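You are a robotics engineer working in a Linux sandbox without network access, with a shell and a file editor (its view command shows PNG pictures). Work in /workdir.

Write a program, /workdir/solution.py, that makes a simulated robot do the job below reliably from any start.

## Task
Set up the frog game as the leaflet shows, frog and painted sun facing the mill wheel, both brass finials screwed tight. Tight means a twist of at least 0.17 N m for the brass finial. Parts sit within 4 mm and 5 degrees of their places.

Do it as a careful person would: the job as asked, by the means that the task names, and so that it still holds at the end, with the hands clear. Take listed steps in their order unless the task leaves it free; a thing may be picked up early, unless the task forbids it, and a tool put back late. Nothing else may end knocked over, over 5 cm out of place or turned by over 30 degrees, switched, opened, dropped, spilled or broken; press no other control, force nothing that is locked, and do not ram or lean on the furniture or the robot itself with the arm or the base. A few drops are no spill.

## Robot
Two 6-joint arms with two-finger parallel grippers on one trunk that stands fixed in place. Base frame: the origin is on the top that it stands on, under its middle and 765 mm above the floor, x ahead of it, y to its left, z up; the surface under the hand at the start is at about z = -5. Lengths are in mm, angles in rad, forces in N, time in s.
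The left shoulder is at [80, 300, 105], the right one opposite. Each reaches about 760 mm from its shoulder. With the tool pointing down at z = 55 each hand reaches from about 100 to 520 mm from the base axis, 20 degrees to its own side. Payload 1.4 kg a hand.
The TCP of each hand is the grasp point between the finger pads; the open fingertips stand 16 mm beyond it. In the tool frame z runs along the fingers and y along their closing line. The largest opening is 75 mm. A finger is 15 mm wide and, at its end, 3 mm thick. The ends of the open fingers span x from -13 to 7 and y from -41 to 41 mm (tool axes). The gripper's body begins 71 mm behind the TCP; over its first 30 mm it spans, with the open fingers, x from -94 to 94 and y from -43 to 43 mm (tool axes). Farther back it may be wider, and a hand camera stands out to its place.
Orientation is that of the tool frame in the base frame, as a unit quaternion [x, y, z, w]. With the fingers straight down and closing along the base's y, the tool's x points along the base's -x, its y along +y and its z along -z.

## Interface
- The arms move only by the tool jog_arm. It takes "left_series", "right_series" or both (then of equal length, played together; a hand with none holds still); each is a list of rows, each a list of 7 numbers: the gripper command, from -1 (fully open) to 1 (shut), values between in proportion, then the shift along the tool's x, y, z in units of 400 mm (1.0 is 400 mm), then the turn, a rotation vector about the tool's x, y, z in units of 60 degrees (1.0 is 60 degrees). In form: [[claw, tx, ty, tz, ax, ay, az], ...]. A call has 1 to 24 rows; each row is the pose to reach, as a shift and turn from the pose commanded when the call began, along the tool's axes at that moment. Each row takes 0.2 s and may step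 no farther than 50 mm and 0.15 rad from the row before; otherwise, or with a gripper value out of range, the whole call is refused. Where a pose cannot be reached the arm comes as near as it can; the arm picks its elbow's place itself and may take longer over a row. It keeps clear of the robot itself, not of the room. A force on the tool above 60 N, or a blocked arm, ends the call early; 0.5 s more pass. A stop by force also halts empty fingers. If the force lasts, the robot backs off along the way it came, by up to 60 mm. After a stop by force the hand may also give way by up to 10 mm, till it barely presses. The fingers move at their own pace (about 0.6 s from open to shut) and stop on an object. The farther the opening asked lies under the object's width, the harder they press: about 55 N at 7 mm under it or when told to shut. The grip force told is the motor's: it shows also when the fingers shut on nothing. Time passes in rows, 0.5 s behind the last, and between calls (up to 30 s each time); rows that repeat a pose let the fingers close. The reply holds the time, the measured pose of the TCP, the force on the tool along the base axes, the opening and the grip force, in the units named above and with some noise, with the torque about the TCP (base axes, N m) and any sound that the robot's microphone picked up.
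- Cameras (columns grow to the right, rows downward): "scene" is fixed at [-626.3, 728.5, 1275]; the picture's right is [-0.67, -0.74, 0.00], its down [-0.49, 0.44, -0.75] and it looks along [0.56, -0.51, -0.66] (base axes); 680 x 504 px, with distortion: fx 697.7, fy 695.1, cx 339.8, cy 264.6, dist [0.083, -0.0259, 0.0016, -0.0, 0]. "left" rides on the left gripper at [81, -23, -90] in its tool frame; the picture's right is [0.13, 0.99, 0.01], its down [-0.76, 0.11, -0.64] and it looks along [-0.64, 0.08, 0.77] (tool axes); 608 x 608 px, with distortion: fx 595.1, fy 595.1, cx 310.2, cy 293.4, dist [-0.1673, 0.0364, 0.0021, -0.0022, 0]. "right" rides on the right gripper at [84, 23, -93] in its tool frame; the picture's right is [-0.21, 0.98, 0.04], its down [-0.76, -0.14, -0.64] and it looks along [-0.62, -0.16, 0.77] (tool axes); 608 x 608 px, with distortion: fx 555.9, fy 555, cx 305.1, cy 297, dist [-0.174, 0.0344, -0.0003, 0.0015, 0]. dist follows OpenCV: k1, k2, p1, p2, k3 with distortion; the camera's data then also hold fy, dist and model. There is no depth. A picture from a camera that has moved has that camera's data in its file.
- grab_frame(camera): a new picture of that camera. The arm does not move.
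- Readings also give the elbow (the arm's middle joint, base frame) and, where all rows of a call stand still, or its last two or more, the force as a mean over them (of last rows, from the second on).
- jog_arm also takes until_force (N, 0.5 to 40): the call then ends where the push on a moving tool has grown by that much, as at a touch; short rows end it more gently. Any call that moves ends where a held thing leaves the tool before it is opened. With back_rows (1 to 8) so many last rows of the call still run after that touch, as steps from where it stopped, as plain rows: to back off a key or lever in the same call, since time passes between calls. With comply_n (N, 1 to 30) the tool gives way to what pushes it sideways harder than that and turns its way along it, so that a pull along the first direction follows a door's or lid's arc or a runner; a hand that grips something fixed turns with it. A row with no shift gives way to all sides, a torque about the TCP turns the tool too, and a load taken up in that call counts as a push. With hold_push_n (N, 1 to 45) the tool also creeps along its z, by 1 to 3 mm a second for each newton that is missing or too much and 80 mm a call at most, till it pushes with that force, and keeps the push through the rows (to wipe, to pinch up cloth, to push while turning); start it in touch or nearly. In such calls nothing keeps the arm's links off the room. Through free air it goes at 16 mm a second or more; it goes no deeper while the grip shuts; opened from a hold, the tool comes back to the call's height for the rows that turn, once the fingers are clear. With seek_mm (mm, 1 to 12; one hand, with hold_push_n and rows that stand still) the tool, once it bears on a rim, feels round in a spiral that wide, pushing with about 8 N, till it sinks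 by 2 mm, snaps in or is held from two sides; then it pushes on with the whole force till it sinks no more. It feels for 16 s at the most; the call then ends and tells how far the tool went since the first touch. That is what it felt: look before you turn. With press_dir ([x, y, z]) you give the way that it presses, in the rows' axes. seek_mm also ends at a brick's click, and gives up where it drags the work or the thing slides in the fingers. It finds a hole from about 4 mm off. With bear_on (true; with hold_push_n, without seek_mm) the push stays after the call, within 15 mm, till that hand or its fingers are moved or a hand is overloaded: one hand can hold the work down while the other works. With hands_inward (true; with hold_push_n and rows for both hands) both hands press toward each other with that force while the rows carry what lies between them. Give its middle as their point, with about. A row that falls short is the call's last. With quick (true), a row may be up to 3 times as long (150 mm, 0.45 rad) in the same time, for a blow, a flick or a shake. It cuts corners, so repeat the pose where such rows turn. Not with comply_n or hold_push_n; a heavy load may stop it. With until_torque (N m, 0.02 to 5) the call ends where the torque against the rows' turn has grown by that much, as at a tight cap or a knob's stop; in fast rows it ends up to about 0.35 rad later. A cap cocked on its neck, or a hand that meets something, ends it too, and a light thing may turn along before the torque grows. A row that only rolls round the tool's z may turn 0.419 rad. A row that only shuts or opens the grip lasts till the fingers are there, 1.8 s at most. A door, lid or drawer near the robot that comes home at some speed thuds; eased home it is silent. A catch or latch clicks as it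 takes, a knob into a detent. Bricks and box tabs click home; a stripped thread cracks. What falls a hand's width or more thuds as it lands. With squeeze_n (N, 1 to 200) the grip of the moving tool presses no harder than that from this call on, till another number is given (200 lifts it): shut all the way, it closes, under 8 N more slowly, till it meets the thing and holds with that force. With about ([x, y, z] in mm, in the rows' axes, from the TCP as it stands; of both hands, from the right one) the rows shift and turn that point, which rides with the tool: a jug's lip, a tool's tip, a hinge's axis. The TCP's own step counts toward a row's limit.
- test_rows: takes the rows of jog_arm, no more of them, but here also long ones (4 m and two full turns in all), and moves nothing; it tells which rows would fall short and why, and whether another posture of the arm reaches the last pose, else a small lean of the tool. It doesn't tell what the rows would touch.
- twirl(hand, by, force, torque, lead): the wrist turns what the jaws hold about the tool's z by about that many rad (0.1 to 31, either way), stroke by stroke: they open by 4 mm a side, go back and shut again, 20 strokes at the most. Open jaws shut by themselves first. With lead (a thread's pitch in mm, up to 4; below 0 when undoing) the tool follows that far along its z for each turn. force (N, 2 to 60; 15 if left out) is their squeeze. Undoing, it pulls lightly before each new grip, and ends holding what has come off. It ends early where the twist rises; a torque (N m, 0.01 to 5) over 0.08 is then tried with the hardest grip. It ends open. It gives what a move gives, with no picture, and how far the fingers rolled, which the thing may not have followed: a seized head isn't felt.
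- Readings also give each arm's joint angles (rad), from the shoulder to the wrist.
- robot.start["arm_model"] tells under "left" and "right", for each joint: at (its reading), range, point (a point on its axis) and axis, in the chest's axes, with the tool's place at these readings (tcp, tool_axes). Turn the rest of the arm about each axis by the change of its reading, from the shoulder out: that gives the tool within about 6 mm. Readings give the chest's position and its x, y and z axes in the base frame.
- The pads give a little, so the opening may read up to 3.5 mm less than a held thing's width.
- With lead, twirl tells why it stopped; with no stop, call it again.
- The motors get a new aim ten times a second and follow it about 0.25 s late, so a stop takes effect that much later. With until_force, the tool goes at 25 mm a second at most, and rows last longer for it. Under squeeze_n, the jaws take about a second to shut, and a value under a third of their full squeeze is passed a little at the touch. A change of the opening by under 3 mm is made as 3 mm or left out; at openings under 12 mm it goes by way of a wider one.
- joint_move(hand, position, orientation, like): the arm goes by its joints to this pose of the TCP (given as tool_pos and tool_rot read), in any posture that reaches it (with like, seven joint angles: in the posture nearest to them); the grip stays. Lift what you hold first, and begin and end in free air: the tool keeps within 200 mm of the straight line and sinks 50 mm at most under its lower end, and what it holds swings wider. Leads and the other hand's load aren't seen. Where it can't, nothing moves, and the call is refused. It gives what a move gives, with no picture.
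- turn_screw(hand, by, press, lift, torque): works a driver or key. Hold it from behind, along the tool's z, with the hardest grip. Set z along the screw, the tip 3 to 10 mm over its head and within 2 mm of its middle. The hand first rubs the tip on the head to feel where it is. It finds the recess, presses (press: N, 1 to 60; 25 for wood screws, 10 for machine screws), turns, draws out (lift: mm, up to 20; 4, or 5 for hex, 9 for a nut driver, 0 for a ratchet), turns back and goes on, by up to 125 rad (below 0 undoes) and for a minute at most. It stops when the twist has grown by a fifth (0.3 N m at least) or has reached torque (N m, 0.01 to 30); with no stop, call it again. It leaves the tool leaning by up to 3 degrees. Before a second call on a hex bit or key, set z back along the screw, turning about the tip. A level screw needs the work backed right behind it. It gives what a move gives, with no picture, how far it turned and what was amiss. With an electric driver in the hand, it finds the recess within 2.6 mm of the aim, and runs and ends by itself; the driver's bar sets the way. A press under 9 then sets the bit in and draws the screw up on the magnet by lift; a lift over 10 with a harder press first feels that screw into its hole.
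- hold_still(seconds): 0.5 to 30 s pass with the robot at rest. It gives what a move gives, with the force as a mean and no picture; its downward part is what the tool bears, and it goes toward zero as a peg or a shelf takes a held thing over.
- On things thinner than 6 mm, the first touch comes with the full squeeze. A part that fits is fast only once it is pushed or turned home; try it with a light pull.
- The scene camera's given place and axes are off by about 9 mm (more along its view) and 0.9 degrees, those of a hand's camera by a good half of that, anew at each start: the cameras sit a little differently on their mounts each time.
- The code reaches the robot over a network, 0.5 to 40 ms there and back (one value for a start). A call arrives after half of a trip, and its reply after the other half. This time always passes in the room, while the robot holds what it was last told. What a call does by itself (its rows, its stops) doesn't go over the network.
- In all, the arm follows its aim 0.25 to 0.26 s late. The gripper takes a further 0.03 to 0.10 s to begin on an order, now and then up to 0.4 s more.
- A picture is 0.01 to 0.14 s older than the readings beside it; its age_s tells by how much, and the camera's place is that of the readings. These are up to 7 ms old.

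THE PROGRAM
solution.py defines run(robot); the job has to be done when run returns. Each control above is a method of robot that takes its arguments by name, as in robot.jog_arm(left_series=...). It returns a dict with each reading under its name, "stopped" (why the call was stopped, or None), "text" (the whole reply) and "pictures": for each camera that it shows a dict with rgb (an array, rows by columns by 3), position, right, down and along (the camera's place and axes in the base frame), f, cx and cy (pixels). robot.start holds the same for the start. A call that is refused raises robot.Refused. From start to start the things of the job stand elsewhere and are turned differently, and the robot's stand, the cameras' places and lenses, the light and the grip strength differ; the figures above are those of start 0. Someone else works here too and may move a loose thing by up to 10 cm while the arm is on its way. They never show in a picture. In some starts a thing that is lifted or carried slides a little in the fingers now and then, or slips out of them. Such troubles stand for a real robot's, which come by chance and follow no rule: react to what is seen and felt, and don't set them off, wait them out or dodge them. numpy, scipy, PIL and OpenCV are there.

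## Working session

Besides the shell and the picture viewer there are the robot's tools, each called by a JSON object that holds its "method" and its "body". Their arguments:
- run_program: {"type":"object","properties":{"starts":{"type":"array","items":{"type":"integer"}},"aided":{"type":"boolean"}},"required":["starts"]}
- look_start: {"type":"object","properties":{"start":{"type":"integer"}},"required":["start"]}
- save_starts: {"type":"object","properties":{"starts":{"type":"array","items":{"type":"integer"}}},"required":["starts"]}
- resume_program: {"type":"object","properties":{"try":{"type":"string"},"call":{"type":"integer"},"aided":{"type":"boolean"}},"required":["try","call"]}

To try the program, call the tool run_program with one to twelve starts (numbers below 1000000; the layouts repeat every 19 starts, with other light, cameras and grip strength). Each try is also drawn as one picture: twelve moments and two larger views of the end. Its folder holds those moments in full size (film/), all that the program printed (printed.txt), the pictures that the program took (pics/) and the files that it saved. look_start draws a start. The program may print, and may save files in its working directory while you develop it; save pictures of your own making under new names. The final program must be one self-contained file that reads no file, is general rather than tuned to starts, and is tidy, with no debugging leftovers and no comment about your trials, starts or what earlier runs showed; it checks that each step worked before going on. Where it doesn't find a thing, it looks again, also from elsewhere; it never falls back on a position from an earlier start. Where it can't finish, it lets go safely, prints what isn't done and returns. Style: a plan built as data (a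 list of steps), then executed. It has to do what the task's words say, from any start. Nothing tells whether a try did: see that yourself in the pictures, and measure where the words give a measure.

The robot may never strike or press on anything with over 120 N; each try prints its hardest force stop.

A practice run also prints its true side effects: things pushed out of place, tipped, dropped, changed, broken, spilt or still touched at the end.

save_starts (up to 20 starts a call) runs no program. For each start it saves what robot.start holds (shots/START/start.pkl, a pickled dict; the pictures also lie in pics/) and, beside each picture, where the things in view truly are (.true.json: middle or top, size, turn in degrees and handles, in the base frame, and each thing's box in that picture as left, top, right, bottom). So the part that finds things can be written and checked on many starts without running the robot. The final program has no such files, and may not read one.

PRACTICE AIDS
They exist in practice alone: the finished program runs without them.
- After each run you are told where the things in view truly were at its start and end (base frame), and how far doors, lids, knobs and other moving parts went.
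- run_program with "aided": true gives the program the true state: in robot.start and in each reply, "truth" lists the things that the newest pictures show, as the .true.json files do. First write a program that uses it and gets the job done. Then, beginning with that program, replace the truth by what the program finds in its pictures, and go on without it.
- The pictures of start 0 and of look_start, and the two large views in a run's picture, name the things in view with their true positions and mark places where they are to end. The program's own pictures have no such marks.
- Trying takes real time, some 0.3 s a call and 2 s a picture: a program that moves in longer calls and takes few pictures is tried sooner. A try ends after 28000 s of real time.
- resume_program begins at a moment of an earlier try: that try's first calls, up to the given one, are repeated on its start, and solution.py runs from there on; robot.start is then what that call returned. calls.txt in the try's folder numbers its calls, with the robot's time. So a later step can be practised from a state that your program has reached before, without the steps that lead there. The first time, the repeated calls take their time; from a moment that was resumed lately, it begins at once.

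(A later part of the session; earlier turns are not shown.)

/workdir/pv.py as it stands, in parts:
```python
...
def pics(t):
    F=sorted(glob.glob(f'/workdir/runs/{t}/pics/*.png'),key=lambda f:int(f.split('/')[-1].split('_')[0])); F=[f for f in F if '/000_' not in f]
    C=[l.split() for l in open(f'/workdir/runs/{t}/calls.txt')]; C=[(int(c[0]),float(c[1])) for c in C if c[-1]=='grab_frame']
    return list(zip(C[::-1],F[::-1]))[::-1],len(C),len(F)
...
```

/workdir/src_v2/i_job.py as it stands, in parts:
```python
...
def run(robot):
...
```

View /workdir/v/b1.png

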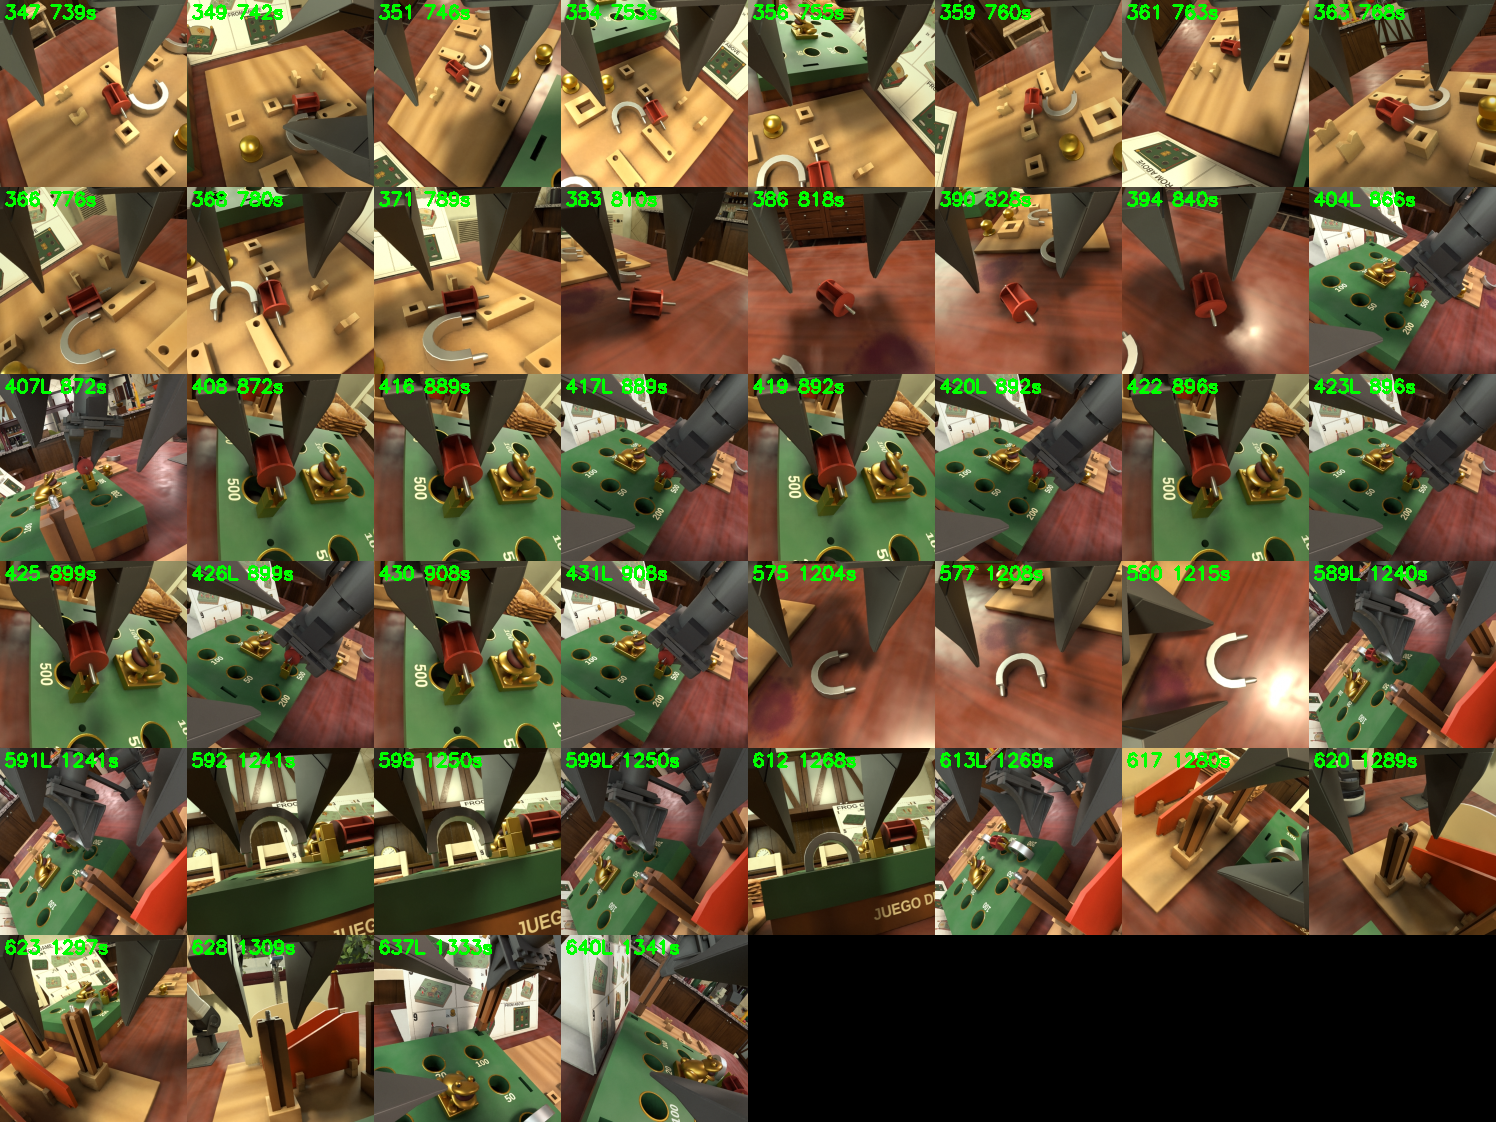

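View /workdir/v/b5.png

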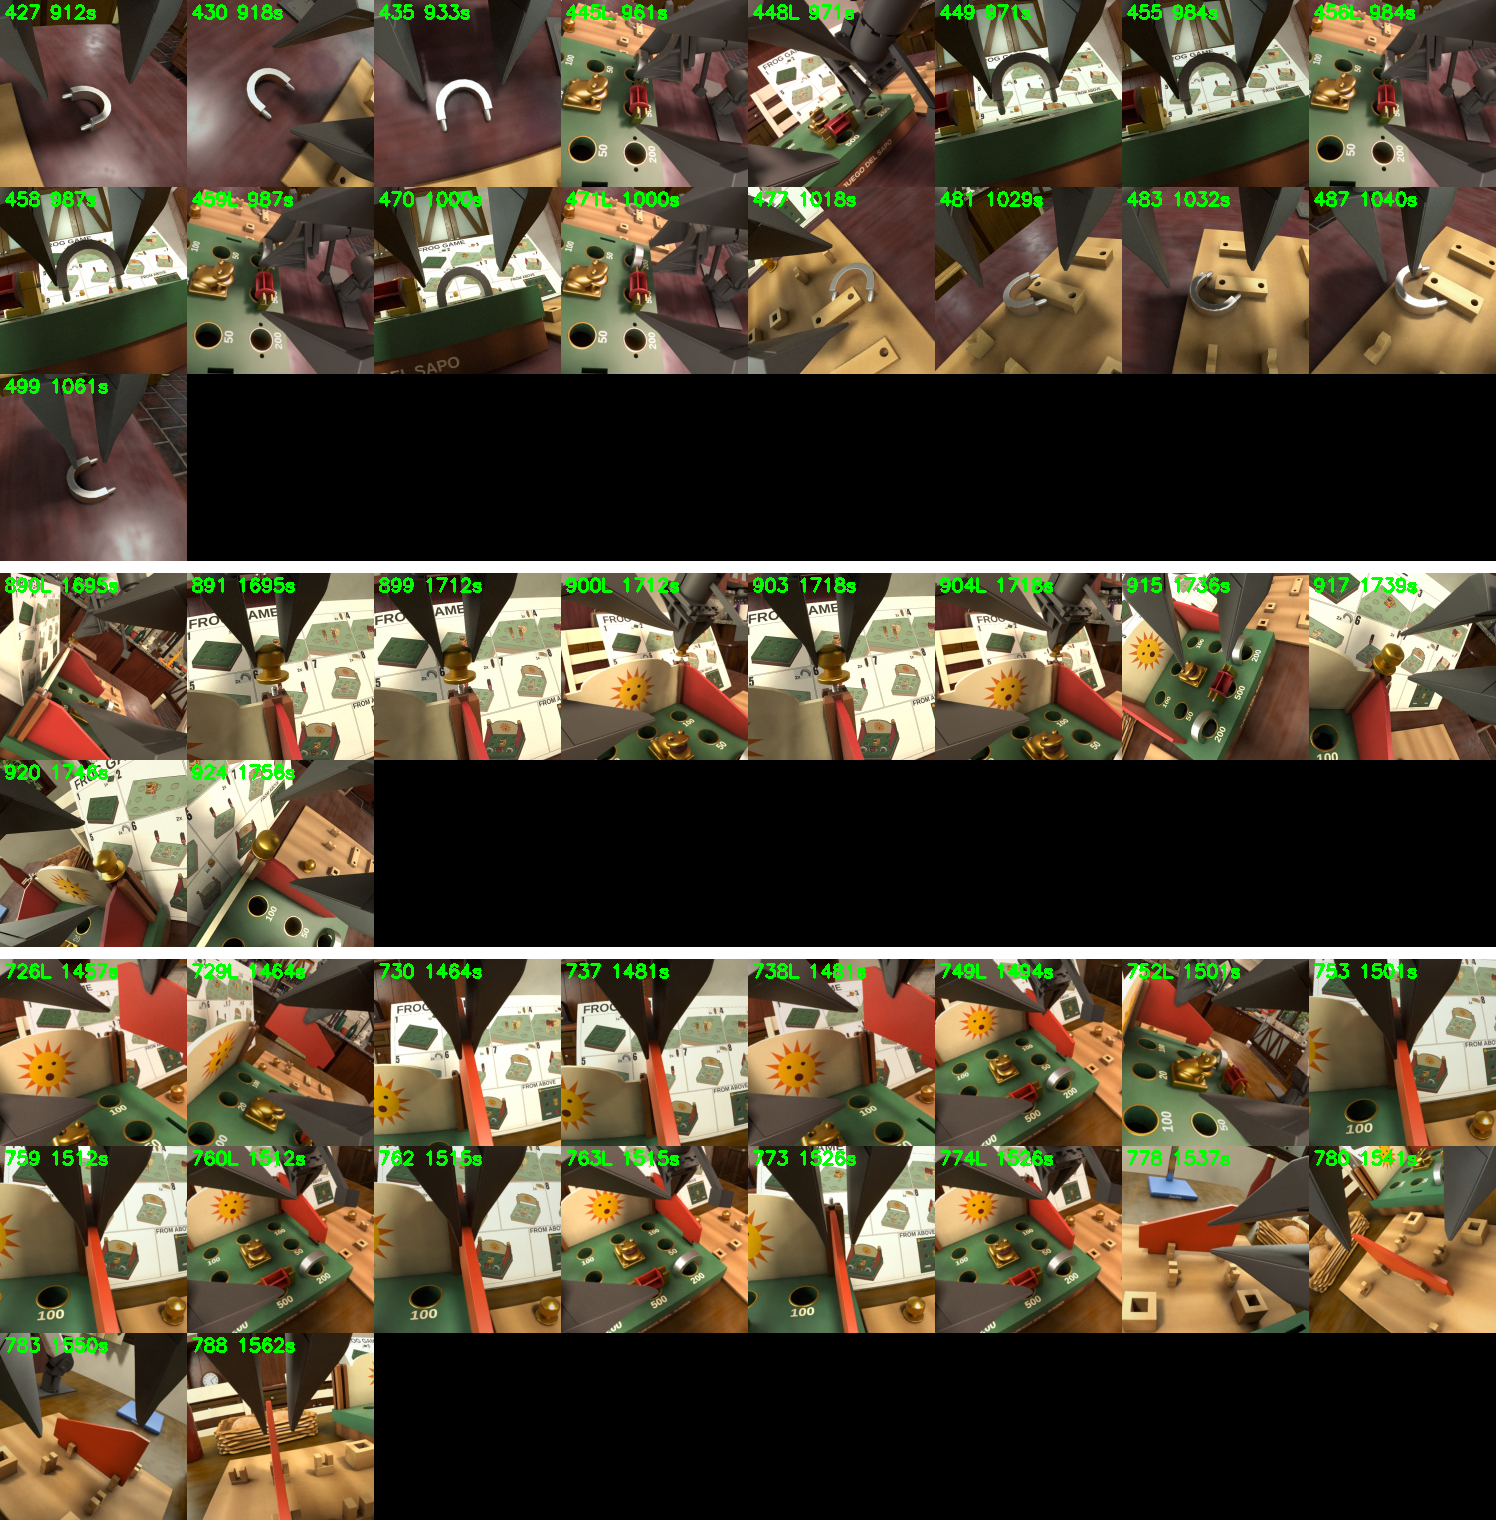

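```bash
cd /workdir && python3 - <<'E'
import re,subprocess,cv2,numpy as np
from pv import pics
I=[]
for t in ('1020','1025','1026','1028'):
    P,_,_=pics('072_start'+t); s=''.join('l' if 'left' in f else 'r' for _,f in P)
    for m in list(re.finditer('r{13,}',s))[1:]:
        a,b=P[m.start()][0][0],P[min(m.end()-1,m.start()+15)][0][0]; print(t,a,b)
        subprocess.run(['python3','pv.py','072_start'+t,'187',f'{a}-{b}']); I.append(cv2.imread('v/a.png'))
cv2.imwrite('v/b5.png',np.vstack([np.vstack([i,np.full((12,i.shape[1],3),255,np.uint8)]) for i in I]))
E
```

```text
1020 848 878
1025 328 383
1025 539 580
1026 385 424
1028 680 716
```

View /workdir/v/b5.png

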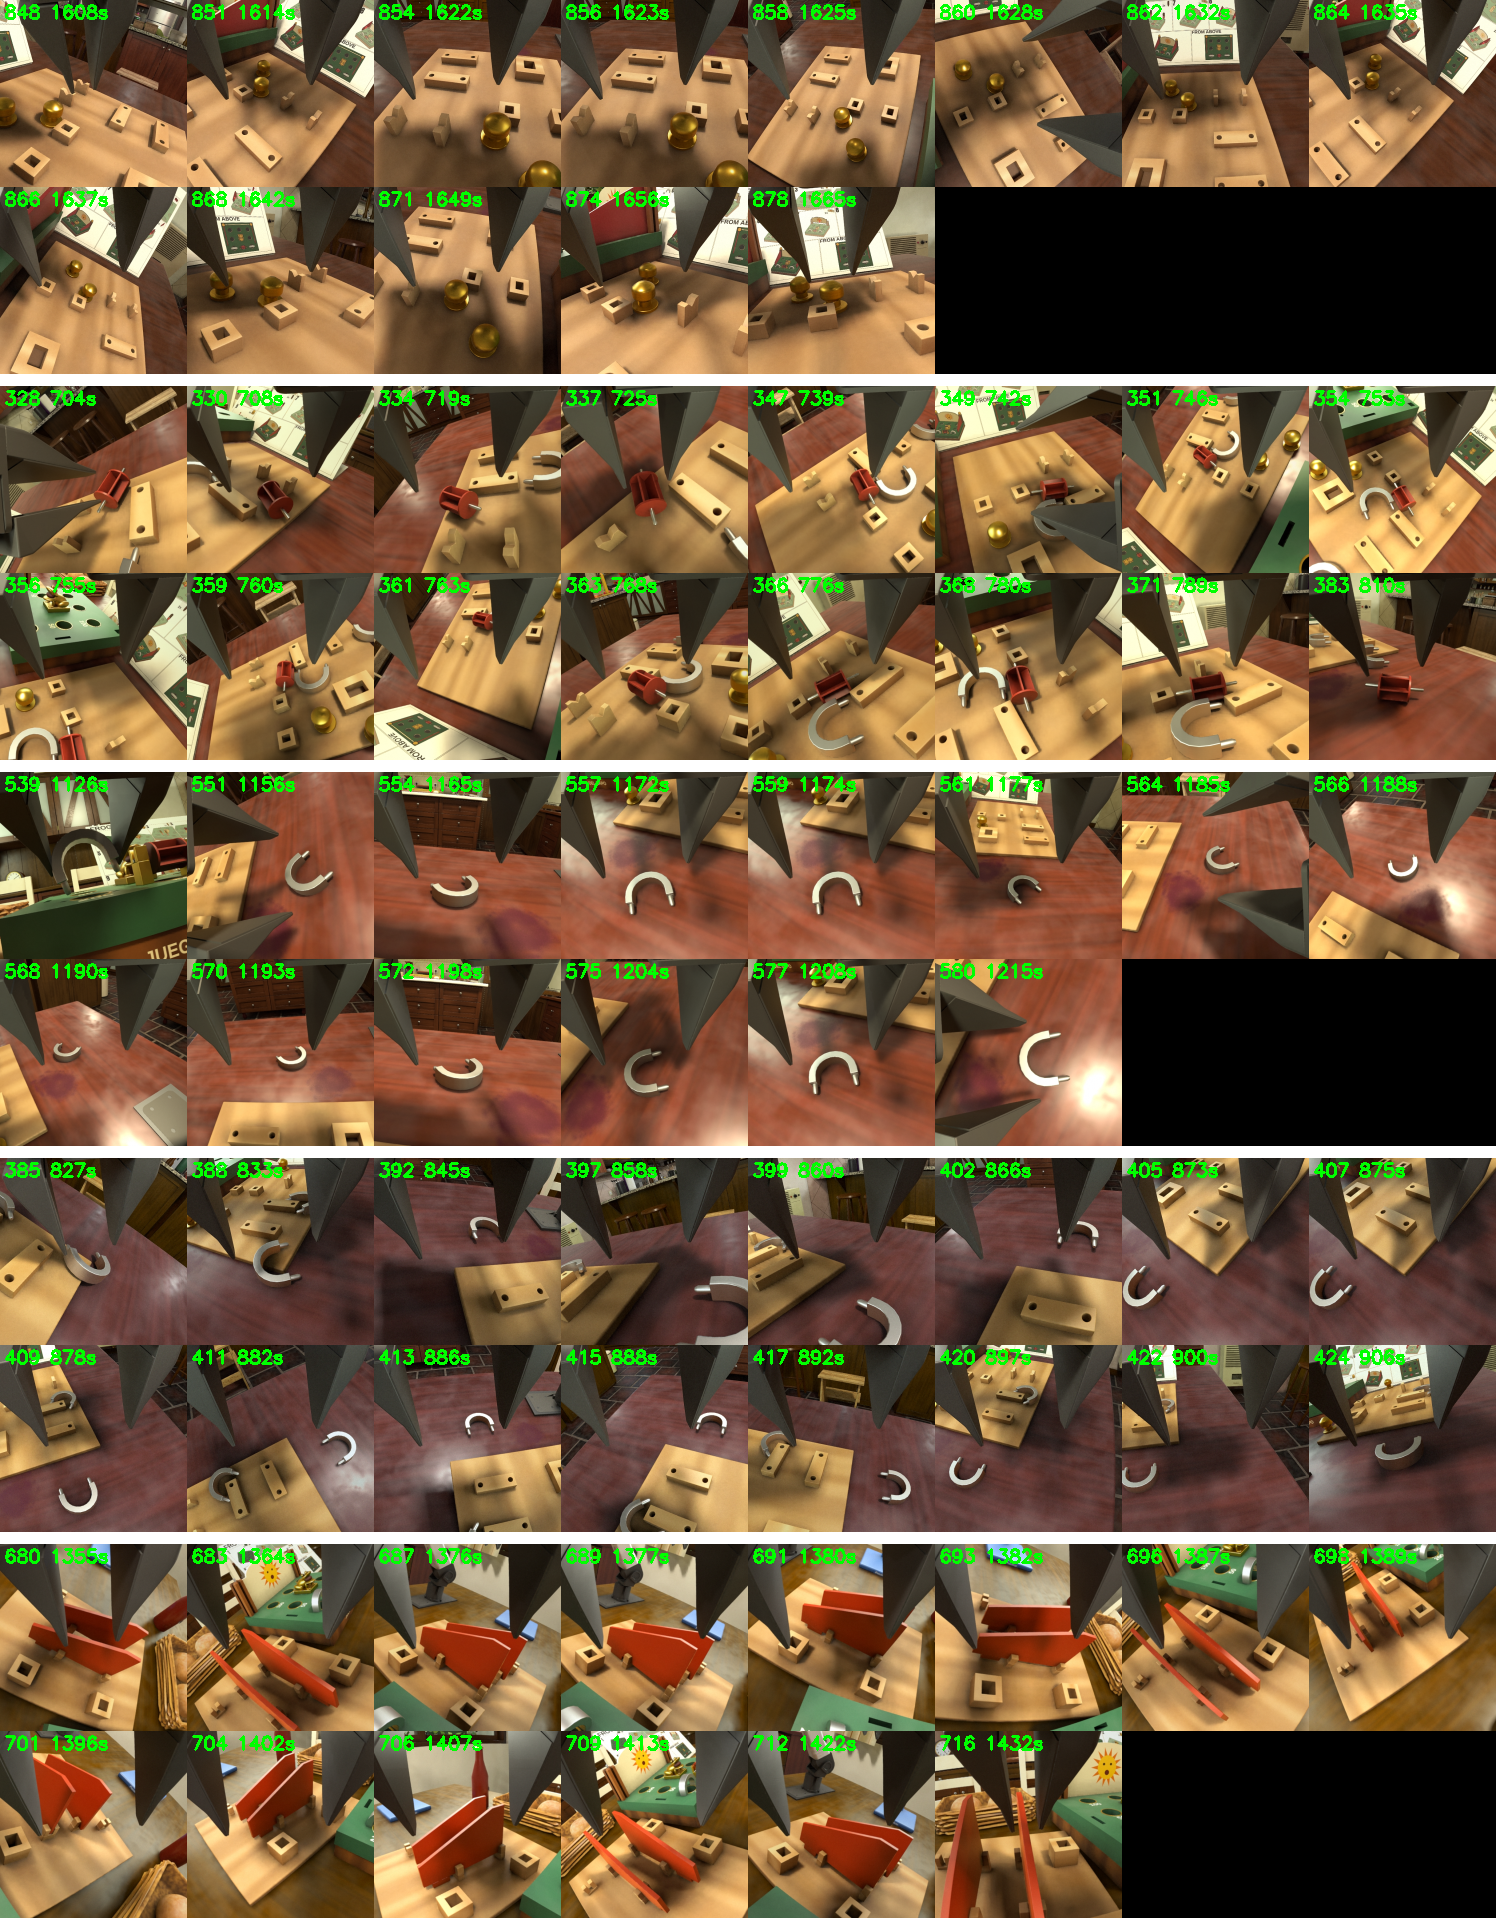

